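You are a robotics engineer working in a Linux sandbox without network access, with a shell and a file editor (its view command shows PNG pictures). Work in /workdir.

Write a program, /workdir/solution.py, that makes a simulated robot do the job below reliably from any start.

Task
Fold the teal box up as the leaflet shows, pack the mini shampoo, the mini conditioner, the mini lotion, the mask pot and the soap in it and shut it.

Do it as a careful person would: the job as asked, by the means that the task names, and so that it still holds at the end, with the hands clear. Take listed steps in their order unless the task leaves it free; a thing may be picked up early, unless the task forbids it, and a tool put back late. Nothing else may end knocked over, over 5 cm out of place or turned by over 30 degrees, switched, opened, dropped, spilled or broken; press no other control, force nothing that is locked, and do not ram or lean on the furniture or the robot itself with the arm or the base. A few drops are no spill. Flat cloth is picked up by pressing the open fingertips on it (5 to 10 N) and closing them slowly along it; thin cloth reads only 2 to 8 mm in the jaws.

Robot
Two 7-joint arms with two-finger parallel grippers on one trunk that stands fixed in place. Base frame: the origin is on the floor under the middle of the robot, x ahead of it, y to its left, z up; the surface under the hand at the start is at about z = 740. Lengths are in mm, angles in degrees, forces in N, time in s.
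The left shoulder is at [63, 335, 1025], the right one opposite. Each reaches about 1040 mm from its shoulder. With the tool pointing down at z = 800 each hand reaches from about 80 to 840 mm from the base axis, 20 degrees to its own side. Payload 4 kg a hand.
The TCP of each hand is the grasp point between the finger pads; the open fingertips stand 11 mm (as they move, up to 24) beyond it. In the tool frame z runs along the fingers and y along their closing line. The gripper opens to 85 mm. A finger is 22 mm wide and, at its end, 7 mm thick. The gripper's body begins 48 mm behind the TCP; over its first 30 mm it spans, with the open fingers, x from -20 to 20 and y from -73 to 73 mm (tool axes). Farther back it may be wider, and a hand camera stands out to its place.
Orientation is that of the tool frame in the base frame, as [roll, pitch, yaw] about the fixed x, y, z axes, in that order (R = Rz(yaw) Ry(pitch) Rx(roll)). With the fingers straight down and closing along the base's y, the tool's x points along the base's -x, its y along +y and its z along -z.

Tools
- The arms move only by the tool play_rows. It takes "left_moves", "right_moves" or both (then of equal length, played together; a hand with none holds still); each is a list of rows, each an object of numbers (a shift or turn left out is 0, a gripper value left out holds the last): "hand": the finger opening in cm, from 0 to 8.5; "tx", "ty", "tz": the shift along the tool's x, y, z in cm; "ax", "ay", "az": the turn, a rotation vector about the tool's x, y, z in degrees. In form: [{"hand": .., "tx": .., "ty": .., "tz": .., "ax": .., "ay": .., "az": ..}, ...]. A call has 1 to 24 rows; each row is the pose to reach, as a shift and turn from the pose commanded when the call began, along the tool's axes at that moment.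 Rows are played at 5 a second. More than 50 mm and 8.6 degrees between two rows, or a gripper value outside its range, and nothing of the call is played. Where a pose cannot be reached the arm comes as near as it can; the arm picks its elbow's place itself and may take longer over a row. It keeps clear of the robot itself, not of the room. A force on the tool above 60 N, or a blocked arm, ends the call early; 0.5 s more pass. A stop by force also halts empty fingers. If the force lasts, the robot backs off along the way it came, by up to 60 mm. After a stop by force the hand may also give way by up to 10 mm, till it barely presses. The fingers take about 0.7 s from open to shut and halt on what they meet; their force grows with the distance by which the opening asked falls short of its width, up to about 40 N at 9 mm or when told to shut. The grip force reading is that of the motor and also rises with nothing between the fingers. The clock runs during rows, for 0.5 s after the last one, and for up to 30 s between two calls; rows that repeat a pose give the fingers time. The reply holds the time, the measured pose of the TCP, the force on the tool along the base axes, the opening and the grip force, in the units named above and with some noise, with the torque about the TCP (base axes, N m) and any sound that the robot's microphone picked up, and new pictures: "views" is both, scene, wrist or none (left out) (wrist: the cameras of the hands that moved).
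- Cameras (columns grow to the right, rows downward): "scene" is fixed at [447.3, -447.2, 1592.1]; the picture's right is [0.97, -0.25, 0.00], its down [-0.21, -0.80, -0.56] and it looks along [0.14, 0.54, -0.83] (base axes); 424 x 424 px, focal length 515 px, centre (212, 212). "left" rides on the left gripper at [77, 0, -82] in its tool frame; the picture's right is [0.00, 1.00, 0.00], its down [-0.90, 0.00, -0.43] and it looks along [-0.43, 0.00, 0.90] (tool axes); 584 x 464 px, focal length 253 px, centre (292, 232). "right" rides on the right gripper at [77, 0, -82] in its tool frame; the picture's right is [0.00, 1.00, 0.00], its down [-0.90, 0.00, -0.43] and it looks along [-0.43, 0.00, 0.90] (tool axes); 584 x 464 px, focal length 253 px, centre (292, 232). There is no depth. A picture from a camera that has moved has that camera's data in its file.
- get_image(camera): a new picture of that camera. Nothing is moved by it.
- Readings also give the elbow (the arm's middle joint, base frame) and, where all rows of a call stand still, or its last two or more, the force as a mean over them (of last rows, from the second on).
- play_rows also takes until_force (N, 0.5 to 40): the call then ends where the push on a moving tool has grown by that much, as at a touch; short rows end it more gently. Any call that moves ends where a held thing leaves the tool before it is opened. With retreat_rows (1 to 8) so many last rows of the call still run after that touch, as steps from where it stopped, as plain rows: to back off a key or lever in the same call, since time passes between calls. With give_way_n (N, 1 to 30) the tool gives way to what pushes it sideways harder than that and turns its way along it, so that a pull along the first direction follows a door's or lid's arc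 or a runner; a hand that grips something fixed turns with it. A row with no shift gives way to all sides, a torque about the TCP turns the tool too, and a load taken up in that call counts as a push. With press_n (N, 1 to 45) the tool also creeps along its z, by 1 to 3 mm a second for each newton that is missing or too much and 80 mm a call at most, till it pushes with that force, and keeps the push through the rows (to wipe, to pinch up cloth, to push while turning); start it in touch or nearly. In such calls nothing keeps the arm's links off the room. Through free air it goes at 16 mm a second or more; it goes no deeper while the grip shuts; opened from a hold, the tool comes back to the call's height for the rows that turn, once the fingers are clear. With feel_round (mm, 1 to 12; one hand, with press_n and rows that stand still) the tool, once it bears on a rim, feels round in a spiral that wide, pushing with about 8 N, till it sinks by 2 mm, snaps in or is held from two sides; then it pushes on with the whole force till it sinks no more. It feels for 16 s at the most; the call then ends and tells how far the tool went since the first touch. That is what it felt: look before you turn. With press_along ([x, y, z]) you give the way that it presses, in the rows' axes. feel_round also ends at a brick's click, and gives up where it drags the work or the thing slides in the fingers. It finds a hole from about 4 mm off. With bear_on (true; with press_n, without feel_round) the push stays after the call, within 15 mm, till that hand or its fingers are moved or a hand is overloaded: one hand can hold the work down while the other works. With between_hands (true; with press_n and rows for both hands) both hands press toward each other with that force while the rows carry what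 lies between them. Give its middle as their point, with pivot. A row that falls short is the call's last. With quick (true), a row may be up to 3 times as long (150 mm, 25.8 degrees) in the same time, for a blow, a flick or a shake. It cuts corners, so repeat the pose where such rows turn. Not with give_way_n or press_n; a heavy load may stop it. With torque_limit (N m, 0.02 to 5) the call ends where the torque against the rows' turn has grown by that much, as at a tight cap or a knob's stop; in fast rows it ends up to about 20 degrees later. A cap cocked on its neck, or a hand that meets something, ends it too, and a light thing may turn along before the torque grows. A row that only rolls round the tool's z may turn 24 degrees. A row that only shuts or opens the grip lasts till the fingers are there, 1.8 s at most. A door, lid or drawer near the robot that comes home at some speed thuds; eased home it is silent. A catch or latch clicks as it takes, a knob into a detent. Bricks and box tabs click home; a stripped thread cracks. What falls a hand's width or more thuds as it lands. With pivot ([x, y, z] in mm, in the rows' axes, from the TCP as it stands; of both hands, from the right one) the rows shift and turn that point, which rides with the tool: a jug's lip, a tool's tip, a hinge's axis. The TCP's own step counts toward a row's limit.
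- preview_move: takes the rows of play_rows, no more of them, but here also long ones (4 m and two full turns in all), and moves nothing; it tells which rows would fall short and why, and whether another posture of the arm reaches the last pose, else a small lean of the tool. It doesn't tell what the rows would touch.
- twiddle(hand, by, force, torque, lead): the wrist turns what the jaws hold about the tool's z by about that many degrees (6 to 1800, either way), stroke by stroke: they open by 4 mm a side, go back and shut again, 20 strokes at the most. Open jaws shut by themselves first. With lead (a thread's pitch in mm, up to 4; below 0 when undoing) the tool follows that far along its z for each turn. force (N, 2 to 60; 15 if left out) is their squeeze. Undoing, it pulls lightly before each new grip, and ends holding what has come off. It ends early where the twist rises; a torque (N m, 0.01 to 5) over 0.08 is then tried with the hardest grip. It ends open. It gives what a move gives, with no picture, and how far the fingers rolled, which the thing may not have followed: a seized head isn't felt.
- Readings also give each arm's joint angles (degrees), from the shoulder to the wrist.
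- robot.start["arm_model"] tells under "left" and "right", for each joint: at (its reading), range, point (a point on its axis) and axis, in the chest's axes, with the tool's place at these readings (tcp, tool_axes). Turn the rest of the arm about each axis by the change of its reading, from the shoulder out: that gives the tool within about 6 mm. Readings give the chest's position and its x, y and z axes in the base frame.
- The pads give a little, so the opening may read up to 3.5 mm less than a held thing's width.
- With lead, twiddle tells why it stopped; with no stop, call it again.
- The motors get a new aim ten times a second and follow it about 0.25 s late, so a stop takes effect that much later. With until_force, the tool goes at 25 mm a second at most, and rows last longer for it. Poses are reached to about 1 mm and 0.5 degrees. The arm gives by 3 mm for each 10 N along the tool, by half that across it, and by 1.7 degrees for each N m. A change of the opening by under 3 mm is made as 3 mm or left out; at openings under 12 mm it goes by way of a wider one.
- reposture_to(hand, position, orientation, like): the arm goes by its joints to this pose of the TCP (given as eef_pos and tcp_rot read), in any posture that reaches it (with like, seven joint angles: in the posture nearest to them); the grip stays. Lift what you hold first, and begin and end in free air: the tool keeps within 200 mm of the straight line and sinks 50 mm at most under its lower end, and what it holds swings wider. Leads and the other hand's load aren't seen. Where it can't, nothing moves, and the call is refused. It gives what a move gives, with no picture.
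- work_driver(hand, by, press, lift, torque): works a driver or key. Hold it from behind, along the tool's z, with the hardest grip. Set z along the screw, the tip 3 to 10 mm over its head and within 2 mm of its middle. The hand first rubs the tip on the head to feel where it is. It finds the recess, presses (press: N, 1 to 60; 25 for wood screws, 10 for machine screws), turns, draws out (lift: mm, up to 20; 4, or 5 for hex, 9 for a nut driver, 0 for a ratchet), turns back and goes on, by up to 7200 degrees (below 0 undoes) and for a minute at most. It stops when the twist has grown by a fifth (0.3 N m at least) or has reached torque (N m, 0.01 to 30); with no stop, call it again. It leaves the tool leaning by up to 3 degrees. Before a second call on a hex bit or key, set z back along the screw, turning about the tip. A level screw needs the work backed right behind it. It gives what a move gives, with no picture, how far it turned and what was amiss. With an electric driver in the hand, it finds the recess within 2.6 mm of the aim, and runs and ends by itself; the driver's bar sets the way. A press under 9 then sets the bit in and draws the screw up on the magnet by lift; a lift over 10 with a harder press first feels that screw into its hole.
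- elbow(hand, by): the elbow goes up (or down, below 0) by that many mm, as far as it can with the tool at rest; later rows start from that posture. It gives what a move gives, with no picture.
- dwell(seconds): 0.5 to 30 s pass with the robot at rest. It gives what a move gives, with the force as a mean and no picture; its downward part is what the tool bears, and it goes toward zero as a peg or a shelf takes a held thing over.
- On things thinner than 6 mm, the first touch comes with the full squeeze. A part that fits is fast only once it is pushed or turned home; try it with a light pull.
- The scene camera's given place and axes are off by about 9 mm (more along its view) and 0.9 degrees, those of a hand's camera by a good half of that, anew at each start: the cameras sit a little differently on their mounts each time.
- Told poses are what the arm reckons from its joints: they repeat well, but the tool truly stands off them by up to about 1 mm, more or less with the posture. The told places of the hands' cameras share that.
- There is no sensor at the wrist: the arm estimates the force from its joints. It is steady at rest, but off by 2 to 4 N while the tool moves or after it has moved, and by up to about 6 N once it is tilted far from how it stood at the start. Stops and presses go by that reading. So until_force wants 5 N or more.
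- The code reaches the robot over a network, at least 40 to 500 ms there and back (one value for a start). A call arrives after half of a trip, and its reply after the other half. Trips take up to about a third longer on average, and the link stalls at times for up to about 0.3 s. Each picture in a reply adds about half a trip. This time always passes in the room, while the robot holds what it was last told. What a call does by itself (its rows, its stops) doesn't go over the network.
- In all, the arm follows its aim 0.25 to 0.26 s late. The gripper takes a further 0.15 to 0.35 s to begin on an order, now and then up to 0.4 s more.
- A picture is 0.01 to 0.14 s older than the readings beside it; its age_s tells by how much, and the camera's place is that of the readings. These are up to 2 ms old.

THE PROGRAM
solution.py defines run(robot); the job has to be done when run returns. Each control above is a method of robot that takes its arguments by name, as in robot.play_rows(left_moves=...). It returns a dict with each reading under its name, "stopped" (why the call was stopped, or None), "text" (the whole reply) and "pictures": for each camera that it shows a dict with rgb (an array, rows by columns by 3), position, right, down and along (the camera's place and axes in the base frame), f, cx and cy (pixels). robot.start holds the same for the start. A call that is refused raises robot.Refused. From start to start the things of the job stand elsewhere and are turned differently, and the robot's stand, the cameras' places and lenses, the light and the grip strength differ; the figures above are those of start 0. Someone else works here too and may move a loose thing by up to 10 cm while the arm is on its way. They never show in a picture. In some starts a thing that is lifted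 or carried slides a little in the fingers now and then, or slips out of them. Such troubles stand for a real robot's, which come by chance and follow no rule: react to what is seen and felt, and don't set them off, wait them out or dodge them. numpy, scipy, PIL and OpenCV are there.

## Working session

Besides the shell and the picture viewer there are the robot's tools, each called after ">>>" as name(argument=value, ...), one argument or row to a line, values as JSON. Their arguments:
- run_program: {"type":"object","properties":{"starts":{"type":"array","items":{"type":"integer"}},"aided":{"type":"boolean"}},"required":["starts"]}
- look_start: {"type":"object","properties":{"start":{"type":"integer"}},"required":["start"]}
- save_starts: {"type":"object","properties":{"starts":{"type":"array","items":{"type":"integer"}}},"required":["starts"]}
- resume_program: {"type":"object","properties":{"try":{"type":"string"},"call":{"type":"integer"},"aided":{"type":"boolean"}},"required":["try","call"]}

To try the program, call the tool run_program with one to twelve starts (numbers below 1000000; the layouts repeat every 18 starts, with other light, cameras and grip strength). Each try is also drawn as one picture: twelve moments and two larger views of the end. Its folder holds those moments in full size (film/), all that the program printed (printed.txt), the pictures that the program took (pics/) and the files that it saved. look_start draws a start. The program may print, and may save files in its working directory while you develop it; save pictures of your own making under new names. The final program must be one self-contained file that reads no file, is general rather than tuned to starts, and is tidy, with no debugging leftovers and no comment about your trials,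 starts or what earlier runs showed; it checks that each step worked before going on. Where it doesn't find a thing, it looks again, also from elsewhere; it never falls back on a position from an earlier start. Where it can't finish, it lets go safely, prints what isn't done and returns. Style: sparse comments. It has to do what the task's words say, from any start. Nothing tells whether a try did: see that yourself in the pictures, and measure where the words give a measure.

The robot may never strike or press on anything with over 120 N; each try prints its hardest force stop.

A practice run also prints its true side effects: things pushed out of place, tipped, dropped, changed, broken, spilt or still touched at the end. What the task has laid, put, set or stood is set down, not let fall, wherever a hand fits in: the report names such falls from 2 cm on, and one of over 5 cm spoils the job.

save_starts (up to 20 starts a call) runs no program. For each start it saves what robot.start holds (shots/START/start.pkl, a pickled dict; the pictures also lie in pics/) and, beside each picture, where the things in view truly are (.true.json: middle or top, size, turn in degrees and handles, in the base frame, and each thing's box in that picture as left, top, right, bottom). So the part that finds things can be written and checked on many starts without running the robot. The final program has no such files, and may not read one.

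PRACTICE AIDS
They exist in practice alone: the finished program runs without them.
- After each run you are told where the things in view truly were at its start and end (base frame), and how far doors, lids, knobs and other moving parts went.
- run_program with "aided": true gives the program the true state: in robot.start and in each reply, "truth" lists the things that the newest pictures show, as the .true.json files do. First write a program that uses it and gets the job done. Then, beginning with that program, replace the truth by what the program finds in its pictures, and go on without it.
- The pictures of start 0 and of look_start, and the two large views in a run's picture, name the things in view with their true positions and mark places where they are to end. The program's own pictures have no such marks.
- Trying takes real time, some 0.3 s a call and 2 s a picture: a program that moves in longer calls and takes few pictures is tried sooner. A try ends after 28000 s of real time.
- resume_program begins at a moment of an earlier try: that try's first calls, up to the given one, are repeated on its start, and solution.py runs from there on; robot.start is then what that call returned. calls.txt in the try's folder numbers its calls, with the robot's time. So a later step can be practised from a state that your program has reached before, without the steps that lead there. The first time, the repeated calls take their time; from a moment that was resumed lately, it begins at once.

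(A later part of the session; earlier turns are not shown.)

```bash
cd /workdir/dev; cat rig.py
```

```text
class Trouble(Exception):
    pass


class Lost(Trouble):
    pass


class Hand:
    """One arm: its readings, and the pose it was last told to take."""

    def __init__(self, rig, name):
        start = rig.robot.start
        self.rig, self.name = rig, name
        self.side = 1.0 if name == "left" else -1.0
        self.chain = Chain(start["arm_model"][name], np.array(start["chest position"]), start["chest axes"])
        self.aim = self.pose()
        self.opening = min(self.read("finger_gap"), 85.0)
        self.camera = None
        self.unloaded = np.zeros(3)

    def read(self, what):
        return np.array(self.rig.last[f"{self.name}_{what}"], float)

    def pose(self):
        return self.read("eef_pos"), Rotation.from_euler("xyz", self.read("tcp_rot"), degrees=True).as_matrix()

    def tip(self):
        p, R = self.pose()
        return p + R[:, 2] * tip_length(self.opening)

    def aimed_tip(self):
        return self.aim[0] + self.aim[1][:, 2] * tip_length(self.opening)

    def along(self, way):
        return (self.aim[1].T @ way).tolist()

    def sync(self, slack=1.2):
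        p, R = self.pose()
        if np.linalg.norm(p - self.aim[0]) > slack or np.linalg.norm(rotvec(R.T @ self.aim[1])) > 0.7:
            self.aim = (p, R)

    def rows(self, way, step=40.0, turn=8.0):
        """Cuts a way of (fingertip, orientation) points into rows of TCP poses."""
        tip, R = self.aimed_tip(), self.aim[1]
        length, out = tip_length(self.opening), []
        for goal, G in way:
            goal, G = tip if goal is None else np.asarray(goal, float), R if G is None else G
            w = rotvec(G @ R.T)
            n = int(np.ceil(max(np.linalg.norm(goal - tip) / step, np.linalg.norm(w) / turn, 1.0) - 1e-6))
            for k in np.arange(1, n + 1) / n:
                Rk = from_rotvec(w * k) @ R
                out.append((tip + (goal - tip) * k - Rk[:, 2] * length, Rk))
            tip, R = goal, G
        return out

    def move(self, way, step=40.0, turn=8.0, gap=None, **options):
        self.opening = self.opening if gap is None else gap
        return self.rig.play({self: self.rows(way, step, turn)}, {self: gap}, **options)

    def go(self, tip=None, R=None, **options):
        return self.move([(tip, R)], **options)

    def shift(self, by, **options):
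        return self.go(self.aimed_tip() + by, **options)

    def wait(self, rows=3, **options):
        return self.move([(None, None)] * rows, **options)

    def settle(self, tip, R=None):
        """Moves in free air until the measured fingertip is at `tip`."""
        R = self.aim[1] if R is None else R
        for _ in range(3):
            self.sync()
            if np.linalg.norm(self.tip() - tip) < 1.2:
                return
            self.go(tip, R, step=15.0)
        if np.linalg.norm(self.tip() - tip) > 4.0:
            raise Trouble(f"the {self.name} hand cannot reach {np.round(tip)}")

    def trace(self, rows, q=None):
        """Joint angles along the rows, and their least margin to a limit (negative: out of reach)."""
        q = self.read("joint angles") if q is None else q
        least = 180.0
        for p, R in rows:
            q, error = self.chain.solve(p, R, q)
            least = min(least, self.chain.margin(q).min() if error < 2.0 else -error)
        return q, least

    def crossing(self, tip, R, height):
        """A way over `height` to a pose, turning the wrist whichever way its joints allow."""
        start, R0 = self.aimed_tip(), self.aim[1]
        a, b = start.copy(), np.array(tip, float)
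        a[2], b[2] = max(a[2], height), max(b[2], height)
        yaw = lambda M: np.degrees(np.arctan2(M[1, 0], M[0, 0]))
        short = wrap(yaw(R) - yaw(R0))
        best = None
        for spin in (short, short - np.copysign(360.0, short)):
            tilt = rotvec(rot(UP, -spin) @ R @ R0.T)
            n = int(abs(spin) // 60) + 1
            way = [(a, R0)] * int(a[2] > start[2] + 1)
            way += [(a + (b - a) * k, rot(UP, spin * k) @ from_rotvec(tilt * k) @ R0) for k in np.arange(1, n + 1) / n]
            way += [(tip, R)] * int(b[2] > tip[2] + 1)
            least = self.trace(self.rows(way, 80.0, 20.0))[1]
            if best is None or least > best[0]:
                best = (least, way)
            if least > 5.0:
                break
        return best[1]

    def travel(self, tip, R, height, gap=None, **options):
        self.sync()
        self.opening = self.opening if gap is None else gap
        self.move(self.crossing(tip, R, height), step=42.0, gap=gap, **options)
        self.settle(np.asarray(tip, float), R)

    def reposture(self, tip, R, like):
        position = np.asarray(tip, float) - R[:, 2] * tip_length(self.opening)
        orientation = Rotation.from_matrix(R).as_euler("xyz", degrees=True)
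        self.rig.last = self.rig.robot.reposture_to(hand=self.name, position=position.tolist(), orientation=orientation.tolist(), like=like)
        self.aim = self.pose()

    def touch(self, by, force=5.0):
        """Moves until something is felt; tells whether it was."""
        return bool(self.shift(by, step=10.0, until_force=force)["stopped"])

    def bear(self, force, lean=(0.0, 0.0, 0.0)):
        """Presses straight down and keeps doing so; `lean` is the sideways push wanted."""
        down = self.along(-UP)
        self.wait(4, press_n=force, press_along=down, bear_on=True)
        for _ in range(3):
            drag = (self.read("force") - self.unloaded + lean) * [1, 1, 0]
            if np.linalg.norm(drag) < 2.5:
                break
            self.move([(self.aimed_tip() + drag / 2.2, None), (None, None)], press_n=force, press_along=down, bear_on=True)


class Rig:
    def __init__(self, robot):
        self.robot, self.last = robot, robot.start
        self.left, self.right = Hand(self, "left"), Hand(self, "right")
        self.hands = (self.left, self.right)

    def dwell(self, seconds):
        self.last = self.robot.dwell(seconds=seconds)

    def picture(self, hand):
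        return self.robot.get_image(camera=hand.name)["pictures"][hand.name]

    def views(self, *hands):
        return [View(self.picture(hand), hand.camera) for hand in hands or self.hands]

    def play(self, rows, gaps=None, **options):
        total = max(len(r) for r in rows.values())
        rows = {hand: r + r[-1:] * (total - len(r)) for hand, r in rows.items()}
        for first in range(0, total, 24):
            call = dict(options)
            for hand, poses in rows.items():
                p0, R0 = hand.aim
                gap = (gaps or {}).get(hand)
                moves = []
                for p, R in poses[first:first + 24]:
                    values = np.r_[R0.T @ (p - p0) / 10.0, rotvec(R0.T @ R)]
                    moves.append({k: round(float(v), 3) for k, v in zip(("tx", "ty", "tz", "ax", "ay", "az"), values)})
                    if gap is not None:
                        moves[-1]["hand"] = round(gap / 10.0, 2)
                call[hand.name + "_moves"] = moves
            self.last = self.robot.play_rows(**call)
            stopped = self.last["stopped"]
            for hand, poses in rows.items():
                hand.aim = hand.pose() if stopped or "press_n" in options else poses[first:first + 24][-1]
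            if stopped:
                break
        return self.last
```

```bash
cd /workdir/dev; cat carton.py see.py
```

```text
def mirrored(half):
    return half + [(-x, y) for x, y in reversed(half)]


def panel_table():
    """name: (parent, a point of its crease, the way it reaches out, outline), all in the flat blank."""
    inner = [(48, -182.5), (48.5, -185.4), (80.5, -185.4), (81, -182.5), (110.4, -182.5), (113.1, -134.5)]
    panels = {
        "base": (None, (0, 0), (0, 1), mirrored([(116.5, -76.5), (116.5, 76.5)])),
        "front wall": ("base", (0, -76.5), (0, -1), mirrored([(116.5, -127.7), (116.5, -76.5)])),
        "wall top": ("front wall", (0, -127.7), (0, -1), mirrored([(113.1, -134.5), (113.1, -127.7)])),
        "inner wall": ("wall top", (0, -134.5), (0, -1), mirrored(inner)),
        "back wall": ("base", (0, 76.5), (0, 1), mirrored([(116.5, 76.5), (116.5, 127.5)])),
        "lid": ("back wall", (0, 127.5), (0, 1), mirrored([(112.3, 127.5), (112.3, 270.6)])),
        "lid flap": ("lid", (0, 270.6), (0, 1), mirrored([(107.1, 270.6), (94.8, 314.1)])),
    }
    ear = [(119.5, 73), (165.1, 73), (165.1, 112.4), (155.1, 132.2), (119.5, 132.2)]
    wing = [(112.3, 134.8), (124.3, 139.5), (135.6, 149.3), (154.5, 181.3), (154.5, 248), (112.3, 264.8)]
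    for side, s in (("right", 1), ("left", -1)):
        flip = lambda points: [(s * x, y) for x, y in points][::s]
        panels[f"{side} side"] = ("base", (s * 116.5, 0), (s, 0), flip([(116.5, -73), (167, -73), (167, 73), (116.5, 73)]))
        panels[f"{side} back ear"] = (f"{side} side", (s * 142.5, 73), (0, 1), flip(ear))
        panels[f"{side} front ear"] = (f"{side} side", (s * 142.5, -73), (0, -1), flip([(x, -y) for x, y in ear[::-1]]))
        panels[f"{side} lid wing"] = ("lid", (s * 112.3, 203), (s, 0), flip(wing))
    return panels


def outline_pieces():
    """The panels' outlines in short pieces: their panel, ends, outward normal, and whether they are cut edges."""
    outlines = [np.array(panel[3], np.float32) for panel in PANELS.values()]
    pieces = []
    for index, outline in enumerate(outlines):
        for a, b in zip(outline, np.roll(outline, -1, 0)):
            normal = unit([b[1] - a[1], a[0] - b[0]])
            ends = np.linspace(a, b, int(np.linalg.norm(b - a) // 9) + 2)
            for p, q in zip(ends, ends[1:]):
                beyond = tuple(map(float, (p + q) / 2 + normal))
                cut = all(cv2.pointPolygonTest(other, beyond, False) < 0 for other in outlines)
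                pieces.append((index, [[*p, 0], [*q, 0]], [*normal, 0], cut))
    return [np.array(column) for column in zip(*pieces)]


PANELS = panel_table()
PIECE_PANEL, PIECE_ENDS, PIECE_NORMAL, PIECE_CUT = outline_pieces()
PANEL_BOUNDS = np.array([[np.min(panel[3], 0), np.max(panel[3], 0)] for panel in PANELS.values()])
SLOTS = [[(s * 46.5, -71.3), (s * 82.5, -71.3), (s * 82.5, -66.8), (s * 46.5, -66.8)] for s in (1, -1)]
FACE = UP * 1.5


class Carton(dict):
    """The box: where it lies (x, y, yaw, on a table at z) and how far each crease is folded, by name."""

    def but(self, changes):
        return Carton({**self, **changes})

    def way(self, x, y, z=0.0):
        return rot(UP, self["yaw"]) @ np.array([x, y, z], float)

    def at(self, x, y, z=0.0):
        return np.array([self["x"], self["y"], self["z"]]) + self.way(x, y, z)

    def local(self, p):
        return (np.asarray(p) - self.at(0, 0)) @ rot(UP, self["yaw"])

    def placings(self):
        """For each panel, the turn and shift that take it from the flat blank (mid-card at z = 0) to the room."""
        placed = {"base": (rot(UP, self["yaw"]), self.at(0, 0) + FACE)}
        for name, (parent, crease, out, _) in list(PANELS.items())[1:]:
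            R, t = placed[parent]
            turn, crease = rot([out[1], -out[0], 0], self[name]), np.array([*crease, 0.0])
            placed[name] = R @ turn, t + R @ (crease - turn @ crease)
        return placed

    def stacked(self):
        return [np.array(column) for column in zip(*self.placings().values())]

    def points(self, flat, panel):
        R, t = self.stacked()
        return np.einsum("nij,nj->ni", R[panel], flat) + t[panel]

    def in_sight(self, points, eye):
        """Which of the points no panel hides from the eye."""
        R, t = self.stacked()
        p = np.einsum("kji,nkj->nki", R, points[:, None] - t)
        e = np.einsum("kji,kj->ki", R, eye - t)
        share = p[..., 2] / (p[..., 2] - e[:, 2] + 1e-9)
        hit = (p + (e - p) * share[..., None])[..., :2]
        within = ((hit > PANEL_BOUNDS[:, 0] + 1) & (hit < PANEL_BOUNDS[:, 1] - 1)).all(-1)
        return ~(within & (share > 0) & (share < 1) & (np.abs(p[..., 2]) > 1.6)).any(1)


def flat_blank(x, y, yaw, z):
    return Carton(dict.fromkeys(list(PANELS)[1:], 0.0), x=x, y=y, yaw=yaw, z=z)


TABLE_TINT = np.array([1.07, 1.0, 0.82], np.float32)


def sample(image, pixels):
    u, v = np.moveaxis(np.asarray(pixels, np.float32), -1, 0)
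    return cv2.remap(image, u, v, cv2.INTER_LINEAR, borderMode=cv2.BORDER_CONSTANT, borderValue=(np.nan,) * 4)


def disc(size):
    return cv2.getStructuringElement(cv2.MORPH_ELLIPSE, (size, size))


def table_colour(pictures):
    """The commonest bright, warm colour in the pictures."""
    rgb = np.concatenate([np.asarray(p["rgb"], np.float32)[:280:4, ::4].reshape(-1, 3) for p in pictures])
    rgb = rgb[rgb[:, 0] > np.percentile(rgb[:, 0], 65)]
    return np.median(rgb, 0)


class Camera:
    """A hand camera: how it really sits on its mount (turn, shift), and the gains that undo its colour cast."""

    def __init__(self, pictures):
        self.mount = np.zeros(6)
        self.gain = TABLE_TINT / table_colour(pictures)


class View:
    """One picture, sorted into teal, not teal and unknown (the robot and other grey things)."""

    def __init__(self, picture, camera):
        self.camera = camera
        self.told = np.array(picture["position"], float), np.array([picture[k] for k in ("right", "down", "along")], float)
        self.f, self.centre = picture["f"], np.array([picture["cx"], picture["cy"]]) - 0.5
        self.rgb = cv2.GaussianBlur(np.asarray(picture["rgb"], np.float32), (0, 0), 0.7) * camera.gain
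        r, g, b = cv2.split(self.rgb)
        total = r + g + b + 0.08
        self.teal = np.clip(((g + b) / 2 - r) / total / 0.18 + 0.25, 0, 1)
        grey = (self.teal < 0.65) & (((r - b) / total < 0.04) | (total < 0.8))
        unknown = cv2.dilate(cv2.morphologyEx(grey.astype(np.uint8), cv2.MORPH_OPEN, disc(9)), disc(5)) > 0
        self.teal[unknown] = np.nan
        parts = cv2.connectedComponents(unknown[250:].astype(np.uint8))[1]
        self.clear = np.ones(total.shape, bool)
        self.clear[250:] = cv2.dilate(np.isin(parts, parts[-1][parts[-1] > 0]).astype(np.uint8), disc(9)) == 0
        logs = np.log((self.rgb + 0.05) / (TABLE_TINT + 0.05))
        self.light = logs[..., 1]
        self.tint = logs[..., 0] - self.light + 1j * (logs[..., 2] - self.light)

    def pose(self, mount=None):
        mount = self.camera.mount if mount is None else mount
        position, axes = self.told
        return position + mount[3:] @ axes, from_rotvec(mount[:3]).T @ axes

    def ahead(self, points, mount=None):
        eye, axes = self.pose(mount)
        return (points - eye) @ axes.T

    def pixels(self, ahead):
        return ahead[..., :2] / np.maximum(ahead[..., 2:], 1.0) * self.f + self.centre

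    def project(self, points, mount=None):
        return self.pixels(self.ahead(points, mount))

    def on_level(self, pixels, z):
        eye, axes = self.pose()
        rays = np.c_[(pixels - self.centre) / self.f, np.ones(len(pixels))] @ axes
        return eye + rays * (z - eye[2]) / np.minimum(rays[:, 2:], -1e-3)

    def fill(self, canvas, ahead, value):
        if ahead[:, 2].min() < 20:
            kept = []
            for a, b in zip(ahead, np.roll(ahead, -1, 0)):
                kept += [a] * int(a[2] >= 20)
                if (a[2] < 20) != (b[2] < 20):
                    kept.append(a + (b - a) * (20 - a[2]) / (b[2] - a[2]))
            if len(kept) < 3:
                return
            ahead = np.array(kept)
        cv2.fillPoly(canvas, [np.int32((self.pixels(ahead) * 2 + 0.5) * 8)], value, cv2.LINE_8, 3)

    def render(self, box):
        """Where this picture would show teal."""
        height, width = self.teal.shape
        canvas = np.zeros((2 * height, 2 * width), np.uint8)
        eye, axes = self.pose()
        R, t = box.stacked()
        for k, panel in enumerate(PANELS.values()):
            face = FACE * np.sign((eye - t[k]) @ R[k][:, 2])
            self.fill(canvas, ((np.c_[panel[3], np.zeros(len(panel[3]))] + face) @ R[k].T + t[k] - eye) @ axes.T, 255)
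        for slot in SLOTS:
            corners = np.c_[slot, np.full(4, 1.5)] @ R[0].T + t[0]
            if box.in_sight(corners, eye).all():
                self.fill(canvas, (corners - eye) @ axes.T, 0)
        panel = PIECE_PANEL[PIECE_CUT]
        strips = np.concatenate([PIECE_ENDS[PIECE_CUT] + FACE, PIECE_ENDS[PIECE_CUT][:, ::-1] - FACE], 1)
        strips = np.einsum("nij,nkj->nki", R[panel], strips) + t[panel, None]
        middles = strips.mean(1)
        facing = np.einsum("nij,nj,ni->n", R[panel], PIECE_NORMAL[PIECE_CUT], eye - middles) > 0
        for strip in (strips[facing & box.in_sight(middles, eye)] - eye) @ axes.T:
            self.fill(canvas, strip, 0)
        return cv2.resize(canvas, (width, height), interpolation=cv2.INTER_AREA).astype(np.float32) / 255

    def mismatch(self, box):
        return np.nansum((cv2.blur(self.render(box), (3, 3)) - self.teal) ** 2)

    def edges(self, box, reach):
        """Model edge points in sight, their normals in the picture, and where along these the picture has them."""
        eye = self.pose()[0]
        R, t = box.stacked()
        face = np.sign(np.einsum("kj,kj->k", eye - t, R[:, :, 2]))[PIECE_PANEL, None] * FACE
        flat = PIECE_ENDS.mean(1) + face
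        points = box.points(flat, PIECE_PANEL)
        pixels = self.project(points)
        tangent = self.project(box.points(PIECE_ENDS[:, 0] + face, PIECE_PANEL)) - pixels
        normal = tangent[:, ::-1] * [1, -1] / (np.linalg.norm(tangent, axis=1, keepdims=True) + 1e-9)
        line = lambda half: pixels[:, None] + normal[:, None] * np.arange(-half, half + 1)[:, None]
        model = np.diff(sample(cv2.GaussianBlur(self.render(box), (0, 0), 0.8), line(4)), axis=1)
        seen = np.diff(sample(self.teal, line(reach + 5)), axis=1)
        strength = (model ** 2).sum(1)
        match = np.einsum("nk,nsk->ns", model, np.lib.stride_tricks.sliding_window_view(seen, 8, axis=1))
        expected = (strength > 0.08) & (np.abs(model[:, 2:6]).max(1) > 0.15) & np.isfinite(match[:, reach + 1])
        expected &= (self.ahead(points)[:, 2] > 40) & box.in_sight(points, eye)
        match = np.nan_to_num(match / (strength[:, None] + 1e-6))
        best = (match[:, 1:-1] * (1 - 0.3 * np.abs(np.linspace(-1, 1, 2 * reach + 1)))).argmax(1) + 1
        a, b, c = (match[np.arange(len(best)), best + k] for k in (-1, 0, 1))
        offset = best - reach - 1 + np.clip((c - a) / (2 * np.maximum(2 * b - a - c, 1e-6)), -0.5, 0.5)
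        offset[b < 0.35] = np.nan
        return PIECE_PANEL[expected], flat[expected], normal[expected], offset[expected]


def fit(box, views, spreads, cameras=(), reaches=(10, 5, 3, 2)):
    """Fits the named numbers of the box, and the mounts of `cameras`, to the pictures' edges.

    Gives, for each number, how much of its doubt is left, and for each panel the edge points found and expected."""
    names, count = list(spreads), len(spreads)
    spread = np.r_[list(spreads.values()), np.tile([0.5, 0.5, 0.5, 4, 4, 7], len(cameras))]
    moved = np.r_[np.zeros(count), np.ravel([camera.mount for camera in cameras])]
    for reach in reaches:
        H, g = np.diag(spread ** -2.0), -moved / spread ** 2
        support = np.zeros((len(PANELS), 2))
        for view in views:
            panel, flat, normal, offset = view.edges(box, reach)
            np.add.at(support, panel, np.c_[np.abs(offset) < 1.6, np.ones(len(panel))])
            panel, flat, normal, offset = (a[np.isfinite(offset)] for a in (panel, flat, normal, offset))
            points = box.points(flat, panel)
            pixels = view.project(points)
            J = np.zeros((len(offset), len(spread)))
            for k, name in enumerate(names):
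                J[:, k] = ((view.project(box.but({name: box[name] + 0.01}).points(flat, panel)) - pixels) * normal).sum(1) / 0.01
            if view.camera in cameras:
                for k, nudge in enumerate(np.eye(6) * 0.01, count + 6 * cameras.index(view.camera)):
                    J[:, k] = ((view.project(points, view.camera.mount + nudge) - pixels) * normal).sum(1) / 0.01
            weight = 0.3 / (1 + (offset / (0.4 * reach)) ** 2) ** 1.5
            H += J.T @ (J * weight[:, None])
            g += J.T @ (offset * weight)
        step = np.linalg.solve(H, g)
        moved += step
        for name, change in zip(names, step):
            box[name] += change
        for camera, change in zip(cameras, step[count:].reshape(-1, 6)):
            camera.mount += change
    return dict(zip(names, np.sqrt(np.diag(np.linalg.inv(H))))), dict(zip(PANELS, support))


def scan(box, views, name, low, high, step=4.0):
    """Sets one number of the box to the value that best explains the pictures, staying put on a tie."""
    values = np.arange(low, high + 1e-6, step)
    costs = [sum(view.mismatch(box.but({name: v})) for view in views) + 0.2 * abs(v - box[name]) for v in values]
    box[name] = float(values[int(np.argmin(costs))])


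class Plan:
    """A grid over the table, for looking at pictures from above."""

    def __init__(self, low, high, cell):
        self.cell = cell
        self.xy = np.stack(np.meshgrid(*(np.arange(a, b, cell) for a, b in zip(low, high)), indexing="ij"), -1)

    def pixels(self, view, z):
        return view.project(np.dstack([self.xy, np.full(self.xy.shape[:2], z)]))

    def layers(self, views, images, z):
        return np.array([sample(np.where(view.clear.reshape(view.clear.shape + (1,) * (image.ndim - 2)), image, np.nan).astype(np.float32),
                                self.pixels(view, z)) for view, image in zip(views, images)])

    def mean(self, views, images, z):
        seen = self.layers(views, images, z)
        return (np.nansum(seen, 0) / np.maximum(np.isfinite(seen).sum(0), 1)).astype(np.float32)

    def cells(self, xy):
        return np.int32(np.round((np.asarray(xy)[..., :2] - self.xy[0, 0]) / self.cell))[..., ::-1]

    def shape(self, polygons):
        mask = np.zeros(self.xy.shape[:2], np.uint8)
        for polygon in polygons:
            cv2.fillPoly(mask, [self.cells(polygon)], 1)
        return mask


def footprint(box):
    return [np.c_[panel[3], np.zeros(len(panel[3]))] @ R.T + t for panel, (R, t) in zip(PANELS.values(), box.placings().values())]


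def search_box(box, views, yaws):
    """Slides and turns the box's footprint over the teal that the pictures agree on."""
    plan, patch = Plan((-200, -1000), (1300, 1000), 5.0), Plan((-370, -370), (371, 371), 5.0)
    teal = plan.mean(views, [view.teal - 0.5 for view in views], box["z"] + 3)
    best = -np.inf
    for yaw in yaws:
        shape = patch.shape(footprint(box.but({"x": 0, "y": 0, "yaw": yaw})))
        score = cv2.matchTemplate(teal, (2.0 * shape - cv2.dilate(shape, disc(13))).astype(np.float32), cv2.TM_CCORR)
        if score.max() > best:
            best = score.max()
            x, y = plan.xy[np.unravel_index(score.argmax(), score.shape)] + 370
            box.update(x=x, y=y, yaw=float(yaw))
```

```bash
cd /workdir/dev; cat items.py fold.py
```

```text
def bar(x0, x1, half0, half1=None):
    return np.array([(x0, -half0), (x1, -(half1 or half0)), (x1, half1 or half0), (x0, half0)], float)


def circle(radius):
    turn = np.radians(np.arange(0, 360, 15))
    return radius * np.c_[np.cos(turn), np.sin(turn)]


BOTTLE = dict(length=82, width=34, grip=-9, period=360, full=0.7, paint=[bar(-41, -32, 16), bar(6, 14, 17), bar(14, 24, 17, 9)],
              label=[bar(-31, 5, 14)], cap=[bar(25, 41, 9)])
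POT = dict(length=43, width=43, grip=0, period=1, full=0.45, paint=[circle(22)], label=[circle(17)], cap=[])
SOAP = dict(length=60, width=40, grip=0, period=180, full=0.8, paint=[bar(-30, 30, 20)], label=[], cap=[])


class Item:
    """A thing to pack. Its x runs along its length (toward a bottle's cap); `hue` is taken against the table's colour."""

    def __init__(self, name, kind, hue, leeway):
        self.name, self.hue, self.leeway = name, hue, leeway
        self.__dict__.update(kind)
        self.xy, self.yaw = None, 0.0

    def outline(self, margin=0.0, xy=None, yaw=None):
        corners = bar(-self.length / 2 - margin, self.length / 2 + margin, self.width / 2 + margin)
        return corners @ rot(UP, self.yaw if yaw is None else yaw)[:2, :2].T + (self.xy if xy is None else xy)

    def colours(self, view, box):
        """How much each pixel looks like this thing's paint, like a dark cap, and unlike table, label or box."""
        off = wrap(np.degrees(np.angle(view.tint)) - self.hue) / self.leeway
        paint = np.clip(np.abs(view.tint) / 0.14 - 1, 0, 1) * np.exp(-off ** 4)
        cap = np.clip(-view.light / 0.3 - 2, 0, 1) * np.clip(view.tint.real / 0.1, 0, 1)
        card = (view.teal > 0.9) & (cv2.dilate(view.render(box), disc(15)) > 0)
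        return np.dstack([paint, cap, np.clip(np.abs(view.tint) / 0.14 - 1.3, 0, 1) * ~card - 0.7])

    def template(self, cell, yaw):
        patch = Plan((-60, -60), (60.1, 60.1), cell)
        paint, label, cap = (patch.shape([p @ rot(UP, yaw)[:2, :2].T for p in part]) for part in (self.paint, self.label, self.cap))
        whole, paint = paint | label | cap, paint & ~label
        plain = cv2.dilate(whole, disc(int(10 / cell) * 2 + 1)) - whole + label * bool(self.cap)
        share = 0.3 * bool(self.cap)
        return np.dstack([(1 - share) * paint / paint.sum(), share * cap / max(cap.sum(), 1), -0.9 * plain / plain.sum()]).astype(np.float32)

    def match(self, views, maps, plan, z, yaws):
        mean = cv2.GaussianBlur(plan.mean(views, maps, z + 15), (0, 0), 1.5 / plan.cell)
        best = (-1.0, None, 0.0)
        for yaw in yaws:
            score = (cv2.matchTemplate(mean, self.template(plan.cell, yaw), cv2.TM_CCORR) - 0.9 * 0.7) / self.full
            if score.max() > best[0]:
                best = (score.max(), plan.xy[np.unravel_index(score.argmax(), score.shape)] + 60, float(yaw))
        return best

    def find(self, views, box, z, low, high):
        """Looks for the thing, lying at level z, between two corners; tells how well it was seen, from 0 to 1."""
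        maps = [self.colours(view, box) for view in views]
        _, xy, yaw = self.match(views, maps, Plan(np.array(low) - 60, np.array(high) + 60, 3.0), z, np.arange(0, self.period, 15))
        score, xy, yaw = self.match(views, maps, Plan(xy - 69, xy + 70, 1.0), z, yaw + np.arange(-12, 13, 2) * (self.period > 1))
        if score > 0.3:
            self.xy, self.yaw = xy, yaw
        return score


def wanted_items():
    return [Item("mini shampoo", BOTTLE, 212, 20), Item("mini conditioner", BOTTLE, 302, 16), Item("mini lotion", BOTTLE, 38, 18),
            Item("mask pot", POT, 70, 24), Item("soap", SOAP, 272, 15)]


class Table:
    """Where the table top is bare (the blank and the things to pack aside), and where something else stands on it."""

    def __init__(self, views, box, items):
        self.plan = plan = Plan((0, -900), (1200, 900), 4.0)
        ours = cv2.dilate(plan.shape(footprint(box) + [item.outline(16) for item in items if item.xy is not None]), disc(5))
        plain = [(np.abs(view.tint) < 0.1) & (view.light - np.percentile(view.light[:270], 80) > -0.45) for view in views]
        rough = [cv2.morphologyEx(cv2.GaussianBlur(view.light, (0, 0), 0.8), cv2.MORPH_GRADIENT, disc(5)) > 0.085 for view in views]
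        top = (plan.mean(views, plain, box["z"]) > 0.55) & (plan.mean(views, rough, box["z"]) < 0.4)
        top = cv2.morphologyEx(top.astype(np.uint8) | ours, cv2.MORPH_OPEN, disc(11))
        parts = cv2.connectedComponents(top)[1]
        top = parts == parts[tuple(plan.cells(box.at(0, 0))[::-1])]
        others, sizes = cv2.connectedComponentsWithStats((~top).astype(np.uint8))[1:3]
        top |= sizes[others, cv2.CC_STAT_AREA] < 250
        across = (top & (ours == 0))[:, np.abs(plan.xy[0, :, 1]) < 500].mean(1)
        self.edge = plan.xy[np.argmax(across > 0.25), 0, 0] - 9
        before = plan.xy[..., 0] < self.edge + 12
        self.bare, self.taken = top & ~before, ~top & ~before


TABLE_HEIGHT = 740.0
AHEAD = np.array([1.0, 0.0, 0.0])
FINGERTIP = np.array([(sx * 11.0, sy * y, z) for sx in (1, -1) for sy in (1, -1) for y, z in ((6.0, 0.0), (12.4, -7.0))])
SIDE_NAME = {1: "right", -1: "left"}


def upright(camera):
    return tool_frame(-UP, camera)


def leaning(way, degrees, camera):
    """Tool axes with the hand's top leaning toward `way`."""
    return tool_frame(-UP - way * np.tan(np.radians(degrees)), camera)


def against(point, normal, R):
    """Where the tip of the shut fingers is when they touch a face at `point`."""
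    corners = FINGERTIP @ R.T
    depth = corners @ normal
    weight = np.exp(-(depth - depth.min()) / 2.0)
    corner = weight @ corners / weight.sum()
    return point - corner - normal * (depth.min() - corner @ normal)


def free_edge(name, along=0.0):
    """A point of the edge that lies opposite a panel's crease, the way out to it, and the panel's length."""
    _, crease, out, outline = PANELS[name]
    length = 48.0 if name == "inner wall" else max((np.array(outline) - crease) @ out)
    out = np.array([*out, 0.0])
    return np.array([*crease, 0.0]) + out * length + np.abs(out[[1, 0, 2]]) * along, out, length


def flap_tip(box, name, R, along=0.0, overlap=18.0):
    """The fingertip's place for pushing a panel over by its edge."""
    turn, shift = box.placings()[name]
    edge, out, _ = free_edge(name, along)
    edge, out, normal = turn @ edge + shift, turn @ out, -turn[:, 2]
    if normal[2] < 0:
        tip = edge + unit(normal * [1, 1, 0]) * (12.4 + 1.5 * out[2]) - UP * overlap
    else:
        tip = against(edge - out * (overlap - 7.0) - normal * 0.5, normal, R)
    tip[2] = max(tip[2], box["z"] + 4.0)
    return tip


def ear_tip(box, name, R):
    """The fingertip's place for pushing an ear round, low down and near its end."""
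    turn, shift = box.placings()[name]
    _, crease, out, _ = PANELS[name]
    normal = -unit(turn[:, 2] * [1, 1, 0])
    tip = turn @ [crease[0], crease[1] + out[1] * 48, 0] + shift + normal * (1.5 - (FINGERTIP @ R.T @ normal).min())
    tip[2] = box["z"] + 10.0
    return tip


def sweep(start, end, step):
    return np.linspace(start, end, int(abs(end - start) // step) + 2)


class Bench:
    """The box on the table and the two hands: `fore` works at the box's front, `aft` at its lid."""

    def __init__(self, robot):
        self.rig = Rig(robot)
        self.items = wanted_items()
        self.box = flat_blank(0.0, 0.0, 0.0, TABLE_HEIGHT)
        self.table = self.fore = self.aft = None

    @property
    def front(self):
        return self.box.way(0, -1)

    @property
    def back(self):
        return self.box.way(0, 1)

    @property
    def near(self):
        """The sign of the box's x on the side toward the robot."""
        return 1 if self.box.way(1, 0)[0] < 0 else -1

    @property
    def far(self):
        return self.box.way(-self.near, 0)

    def own(self, hand):
        return self.front if hand is self.fore else self.back

    def level(self, height):
        return self.box["z"] + height

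    def refit(self, views, ranges):
        """Fits the box to the pictures, searching the named creases over their ranges; tells whether it matches."""
        box = self.box
        place = dict(x=5.0, y=5.0, yaw=2.0)
        fit(box, views, place, reaches=(12, 6, 3))
        for name, (low, high) in ranges.items():
            scan(box, views, name, low, high)
        folded = {name: 4.0 if name in ranges else 1.5 for name in list(PANELS)[1:] if name in ranges or abs(box[name]) > 3}
        self.support = fit(box, views, {**place, **folded}, reaches=(7, 4, 2))[1]
        found, expected = sum(self.support.values())
        return found >= 15 and found >= 0.55 * expected

    def look(self, ranges=None, hands=()):
        """Looks from where the hands are, and searches all round if the box is not as expected."""
        views, before = self.rig.views(*hands), Carton(self.box)
        if self.refit(views, ranges or {}):
            return
        self.box.update(before)
        search_box(self.box, views, before["yaw"] + np.arange(-45, 46, 3))
        for name, span, step in (("x", 24, 4), ("y", 24, 4), ("yaw", 8, 2)) * 2:
            scan(self.box, views, name, self.box[name] - span, self.box[name] + span, step)
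        if not self.refit(views, ranges or {}):
            self.box.update(before)
            raise Lost("the box does not look as expected")

    def withdraw(self, hand, height=130):
        """Takes a hand up and over to its own end of the box."""
        hand.sync()
        y = -190 if hand is self.fore else 210
        hand.travel(self.box.at(0, y, height), upright(self.own(hand)), self.level(height), gap=0)

    def hold(self, hand, x, y, force=42):
        """Presses the box down with one hand, which leans away to leave room for the other."""
        R = leaning(self.own(hand), 32, self.own(hand))
        hand.travel(self.box.at(x, y, 22), R, self.level(100), gap=0)
        hand.unloaded = hand.read("force")
        hand.go(self.box.at(x, y, 7), step=8)
        hand.bear(force)
        if not 4 < self.box.local(hand.tip())[2] < 12:
            raise Trouble("the holding hand did not come down on the card")

    def let_go(self, hand):
        hand.shift(35 * UP, step=12)
        hand.sync()


class Folder(Bench):
    """Folds the blank, crease by crease. Card springs back to about 0.58 of the angle it was bent to."""

    def prise(self, hand, name, along, force):
        """Lifts a flat panel's edge off the table by the friction of a fingertip pressed against it."""
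        edge, out, length = free_edge(name, along)
        edge, out = self.box.at(*edge), self.box.way(*out)
        hand.go(edge + out * 16 + 12 * UP)
        hand.move([(edge + out * 14 - 2.5 * UP, None), (edge + out * 6 - 2.5 * UP, None)], step=6)
        push = dict(press_n=force, press_along=hand.along(-out))
        hand.wait(4, **push)
        start = hand.aimed_tip()
        hand.move([(start + length * (out * (np.cos(t) - 1) + UP * np.sin(t)), None) for t in np.radians(sweep(3, 50, 3.5))], **push)
        hand.shift(out * 42, step=10)
        hand.sync()

    def bend(self, hand, name, upto, along=0.0, overlap=18.0):
        """Pushes a lifted panel over to `upto` degrees, lets the crease set, and eases it back."""
        R, rest = hand.aim[1], self.box[name]
        tip = lambda angle: flap_tip(self.box.but({name: angle}), name, R, along, overlap)
        out = self.box.way(*PANELS[name][2])
        start = tip(rest) + out * 10
        hand.move([(np.r_[start[:2], hand.aimed_tip()[2]], None), (None, None), (start, None)], step=30)
        hand.move([(tip(angle), None) for angle in sweep(rest, upto, 8)], step=10)
        self.rig.dwell(3)
        hand.move([(tip(angle), None) for angle in sweep(upto, 0.45 * upto, 10)[1:]] + [(tip(0.45 * upto) + out * 8, None)], step=12)
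        self.box[name] = 0.57 * upto

    def inspect(self, hand, spot, ranges=None):
        """Lifts the working hand to a place over the box and looks."""
        hand.sync()
        hand.travel(self.box.at(*spot), hand.aim[1], self.level(spot[2]), gap=0)
        self.look(ranges)

    def fold_flap(self, hand, holder, name, spot, upto, least, along=(0, 0), ears=()):
        """Prises a panel up and bends it until it stays at `least` degrees or more."""
        box, out = self.box, self.box.way(*PANELS[name][2])
        self.inspect(hand, spot)
        for attempt in range(4):
            holder.bear(44, out * 7)
            self.prise(hand, name, along[0], 25 + 2 * attempt)
            box[name] = 22.0
            self.inspect(hand, spot, {name: (0, 60)})
            if box[name] > 12:
                break
        else:
            raise Trouble(f"the {name} did not come off the table")
        holder.bear(40)
        for attempt in range(3):
            self.bend(hand, name, upto + 4 * attempt, along[1])
            box.update(dict.fromkeys(ears, -35.0))
            self.inspect(hand, spot, {name: (8, 120), **dict.fromkeys(ears, (-64, 12))})
            if box[name] >= least:
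                return
        raise Trouble(f"the {name} does not stay up")

    def fold_ear(self, hand, name, spot):
        box = self.box
        self.inspect(hand, spot, {name: (-64, 12)})
        for attempt in range(3):
            tip = lambda angle: ear_tip(box.but({name: angle}), name, hand.aim[1])
            first, upto = max(box[name] - 22, -64), 158 + 3 * attempt
            hand.move([(tip(first) + 80 * UP, None), (None, None), (tip(first), None)], step=25)
            hand.move([(tip(angle), None) for angle in sweep(first, upto, 10)], step=12)
            self.rig.dwell(3)
            hand.move([(tip(angle), None) for angle in sweep(upto, 66, 12)[1:]] + [(None, None)])
            box[name] = 90.0
            self.inspect(hand, spot, {name: (-48, 120)})
            if box[name] >= 82:
                return
        raise Trouble(f"the {name} does not stay in")

    def sides(self):
        hand, holder = self.fore, self.aft
        self.withdraw(hand)
        self.hold(holder, 0, 0)
        for s in (self.near, -self.near):
            side = SIDE_NAME[s]
            hand.move([(self.box.at(s * 150, -130, 120), None)])
            self.fold_flap(hand, holder, f"{side} side", (s * 150, 0, 120), 158, 87, (0, -20), (f"{side} front ear", f"{side} back ear"))
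            hand.move([(self.box.at(s * 150, -130, 120), None)])
        self.withdraw(hand)
        self.let_go(holder)
        self.withdraw(holder)

    def ears(self):
        for end, sign, hand, holder in (("back", 1, self.aft, self.fore), ("front", -1, self.fore, self.aft)):
            self.hold(holder, 0, -sign * 22)
            for s in (self.near, -self.near):
                self.fold_ear(hand, f"{SIDE_NAME[s]} {end} ear", (s * 110, sign * 60, 130))
                hand.move([(self.box.at(s * 110, sign * 130, 130), None)])
            if hand is self.aft:
                self.withdraw(hand)
                self.let_go(holder)
                self.withdraw(holder)

    def curl(self, hand, edge, reach, force, path):
        """Presses on the front end of the card and lifts it along an arc, easing the push as it rises."""
        out = self.front
        hand.move([(edge + out * 22 + 90 * UP, None), (edge + out * 22 + 12 * UP, None)], step=35)
        hand.move([(edge + out * 20 - 2.5 * UP, None), (edge + out * 11 - 2.5 * UP, None)], step=6)
        hand.wait(6, press_n=force, press_along=hand.along(-out))
        start = hand.aimed_tip()
        way = [(start - out * (reach * (1 - np.cos(np.radians(angle))) + (push - force) / 1.8) + UP * (reach * np.sin(np.radians(angle)) + rise), None)
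               for angle, push, rise in path]
        hand.move(way, step=3.0)
        hand.shift(out * 50, step=10)
        hand.sync()

    def crease_inner_wall(self):
        hand, box, spot = self.fore, self.box, (self.near * 40, -150, 120)
        hand.travel(box.at(*spot), upright(self.far), self.level(120), gap=0)
        self.look()
        self.aft.bear(44, self.front * 7)
        path = ((8, 28, 2), (16, 28, 3), (24, 28, 2), (32, 26, 0), (40, 22, -4), (50, 18, -6), (60, 14, -7), (70, 11, -8), (80, 8, -8), (90, 6, -8))
        for _ in range(4):
            self.curl(hand, box.at(0, -182.5), 48.2, 28, path)
            box["inner wall"] = 50.0
            self.inspect(hand, spot, {"inner wall": (0, 90)})
            if box["inner wall"] > 12:
                break
        else:
            raise Trouble("the inner wall did not come off the table")
        for attempt in range(3):
            self.bend(hand, "inner wall", 144 + 5 * attempt, overlap=16)
            self.inspect(hand, spot, {"inner wall": (8, 120)})
            if box["inner wall"] > 62:
                return
        raise Trouble("the inner wall does not stay bent")

    def front_wall(self):
        self.crease_inner_wall()
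        hand, box, spot = self.fore, self.box, (0, -110, 150)
        hand.travel(box.at(*spot), upright(self.front), self.level(150))
        path = ((8, 24, 2), (16, 24, 2), (24, 22, 2), (32, 18, 1), (40, 15, -3), (50, 12, -7), (60, 10, -12), (70, 9, -16))
        for _ in range(4):
            self.curl(hand, box.at(0, -137 - 48 * max(np.cos(np.radians(box["inner wall"])), 0) * 0.5), 58, 24, path)
            box["front wall"] = 38.0
            self.inspect(hand, spot, {"front wall": (0, 70), "inner wall": (40, 110)})
            if box["front wall"] > 22:
                break
        else:
            raise Trouble("the front wall did not come off the table")
        hand.move([(box.at(0, -155, 120), None), (box.at(0, -155, 32), None)], step=35)
        hand.go(box.at(0, -90, 32), step=8)
        self.rig.dwell(3)
        hand.go(box.at(0, -150, 32), step=12)
        box["front wall"] = 50.0
        self.inspect(hand, spot, {"front wall": (20, 70), "inner wall": (40, 110)})

    def roll(self):
        """One hand closes round the front and inner walls and rolls them together; the other presses the tabs home."""
        fore, aft, box = self.fore, self.aft, self.box
        x = -self.near * 60

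        def cage(wall, height, tilt, gap):
            turn, shift = box.but({"front wall": wall}).placings()["front wall"]
            across = self.front * np.cos(np.radians(tilt)) - UP * np.sin(np.radians(tilt))
            return turn @ [x, -76.5 - height, -1.5] + shift - across * gap / 2, leaning(self.front, tilt, self.far)

        for _ in range(3):
            aft.bear(36)
            fore.travel(box.at(x, -150, 90), cage(45, 62, 45, 44)[1], self.level(120), gap=44)
            fore.move([(box.at(x, -128, 76), None), (box.at(x, -115, 67), None)], step=10)
            for stage in ((45, 62, 45, 44), (53, 52, 45, 44), (60, 44, 45, 44), (75, 42, 42, 44), (87, 39, 30, 44), (88, 38, 20, 44),
                          (88, 37, 11, 41), (88, 30, 0, 36), (88, 19, 0, 30), (88, 10, 0, 25), (88, 8, 0, 18)):
                fore.move([cage(*stage)], step=8, turn=4, gap=stage[3])
            fore.move([(box.at(x, -73, 9), None)] * 4, gap=0)
            self.let_go(aft)
            fore.go(box.at(x, -73, 5))
            self.seat(aft, -x * 1.2)
            fore.move([(box.at(x, -73, 12), None)] * 3, gap=40)
            fore.go(box.at(x, -73, 100), step=20)
            box.update({"front wall": 90.0, "wall top": 90.0, "inner wall": 90.0})
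            aft.travel(box.at(0, 120, 130), aft.aim[1], self.level(90))
            if self.locked():
                return
            self.hold(aft, 0, 22)
        raise Trouble("the tabs of the inner wall do not lock")

    def seat(self, hand, x):
        """Presses the top of the front wall down."""
        box = self.box
        R = leaning(self.own(hand), 25, self.own(hand))
        spot = box.at(x, -70, 0)
        hand.travel(spot + 85 * UP + self.own(hand) * 50, R, self.level(85), gap=0)
        hand.move([(spot + 72 * UP, None), (spot + 60 * UP, None)], step=12)
        hand.wait(12, press_n=45, press_along=hand.along(-UP))
        hand.shift(UP * 40, step=15)
        hand.sync()

    def locked(self):
        hand, box = self.fore, self.box
        hand.travel(box.at(0, -70, 150), upright(self.front), self.level(130), gap=0)
        views = self.rig.views()
        sprung = box.but({"front wall": 51.0, "wall top": 29.0, "inner wall": 78.0})
        if sum(view.mismatch(sprung) - view.mismatch(box) for view in views) > 0:
            self.refit(views, {})
            return True
        box.update(sprung)
        self.refit(views, {"front wall": (30, 80), "inner wall": (40, 110)})
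        return False

    def lid_flaps(self):
        hand, holder = self.aft, self.fore
        hand.travel(self.box.at(0, 330, 120), upright(self.back), self.level(120), gap=0)
        self.look()
        self.hold(holder, 0, 175)
        for s in (self.near, -self.near):
            hand.move([(self.box.at(s * 140, 320, 120), None)])
            self.fold_flap(hand, holder, f"{SIDE_NAME[s]} lid wing", (s * 140, 205, 120), 158, 87, (0, 15))
            hand.move([(self.box.at(s * 140, 320, 120), None)])
        spot = (self.near * 40, 300, 120)
        hand.travel(self.box.at(*spot), upright(self.far), self.level(120))
        self.fold_flap(hand, holder, "lid flap", spot, 112, 54)
        hand.go(self.box.at(0, 330, 130))
        self.let_go(holder)

    def back_wall(self):
        """Swings the lid and the back wall up by a wing, then pushes the wall against the ears."""
        hand, box = self.aft, self.box
        self.hold(self.fore, -self.near * 25, 22)
        for _ in range(3):
            self.inspect(hand, (self.near * 90, 220, 150))
            turn, shift = box.placings()[f"{SIDE_NAME[self.near]} lid wing"]
            grip, R = turn @ [self.near * 128, 176, 0] + shift, leaning(self.back, 48, self.front)
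            hand.travel(grip - R[:, 2] * 60, R, self.level(130), gap=30)
            hand.go(grip, step=15)
            hand.move([(grip, None)] * 3, gap=0)
            hinge, axis = box.at(0, 76.5, 1.5), box.way(1, 0)
            swung = lambda angle: (hinge + rot(axis, angle) @ (grip - hinge), rot(axis, angle) @ R)
            hand.move([swung(angle) for angle in sweep(4, 72, 4.5)])
            self.rig.dwell(2)
            hand.move([swung(angle) for angle in sweep(68, 32, 5)])
            hand.wait(3, gap=30)
            hand.shift(-hand.aim[1][:, 2] * 60 + 20 * UP)
            box["back wall"] = 25.0
            hand.travel(box.at(0, 200, 210), upright(self.back), self.level(210), gap=0)
            self.look({"back wall": (0, 50)})
            if box["back wall"] > 12:
                break
        else:
            raise Trouble("the back wall did not come up")
        self.push_lid(((box["back wall"], 0, 118, 55), (35, 3, 110, 55), (48, 5, 80, 55), (62, 5, 50, 55), (76, 3, 22, 50), (89, 0, 8, 50)))
        self.rig.dwell(3)
        hand.move([self.behind_lid(*stage) for stage in ((76, 3, 22, 50), (62, 3, 50, 55), (48, 3, 80, 55), (35, 3, 110, 55), (24, 0, 118, 55))], step=15)
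        hand.shift(self.back * 70)
        box["back wall"] = 38.0
        hand.travel(box.at(0, 200, 230), upright(self.back), self.level(230))
        self.let_go(self.fore)
        self.withdraw(self.fore)
        self.look({"back wall": (10, 60), "lid": (-10, 20)})

    def behind_lid(self, wall, lid, height, tilt):
        R = leaning(self.back, tilt, self.back)
        turn, shift = self.box.but({"back wall": wall, "lid": lid}).placings()["lid"]
        return against(turn @ [0, 127.5 + height, -1.5] + shift, -turn[:, 2], R), R

    def push_lid(self, stages):
        """Gets a finger under the lid from behind and pushes: stages of wall angle, lid angle, place on the lid, lean."""
        hand = self.aft
        wall, lid, height, tilt = stages[0]
        tip, R = self.behind_lid(wall - 5, lid, height, tilt)
        tip[2] = max(tip[2], self.level(34))
        hand.travel(tip + self.back * 75, R, self.level(210), gap=0)
        hand.move([(tip, R)] + [self.behind_lid(*stage) for stage in stages], step=12)
```

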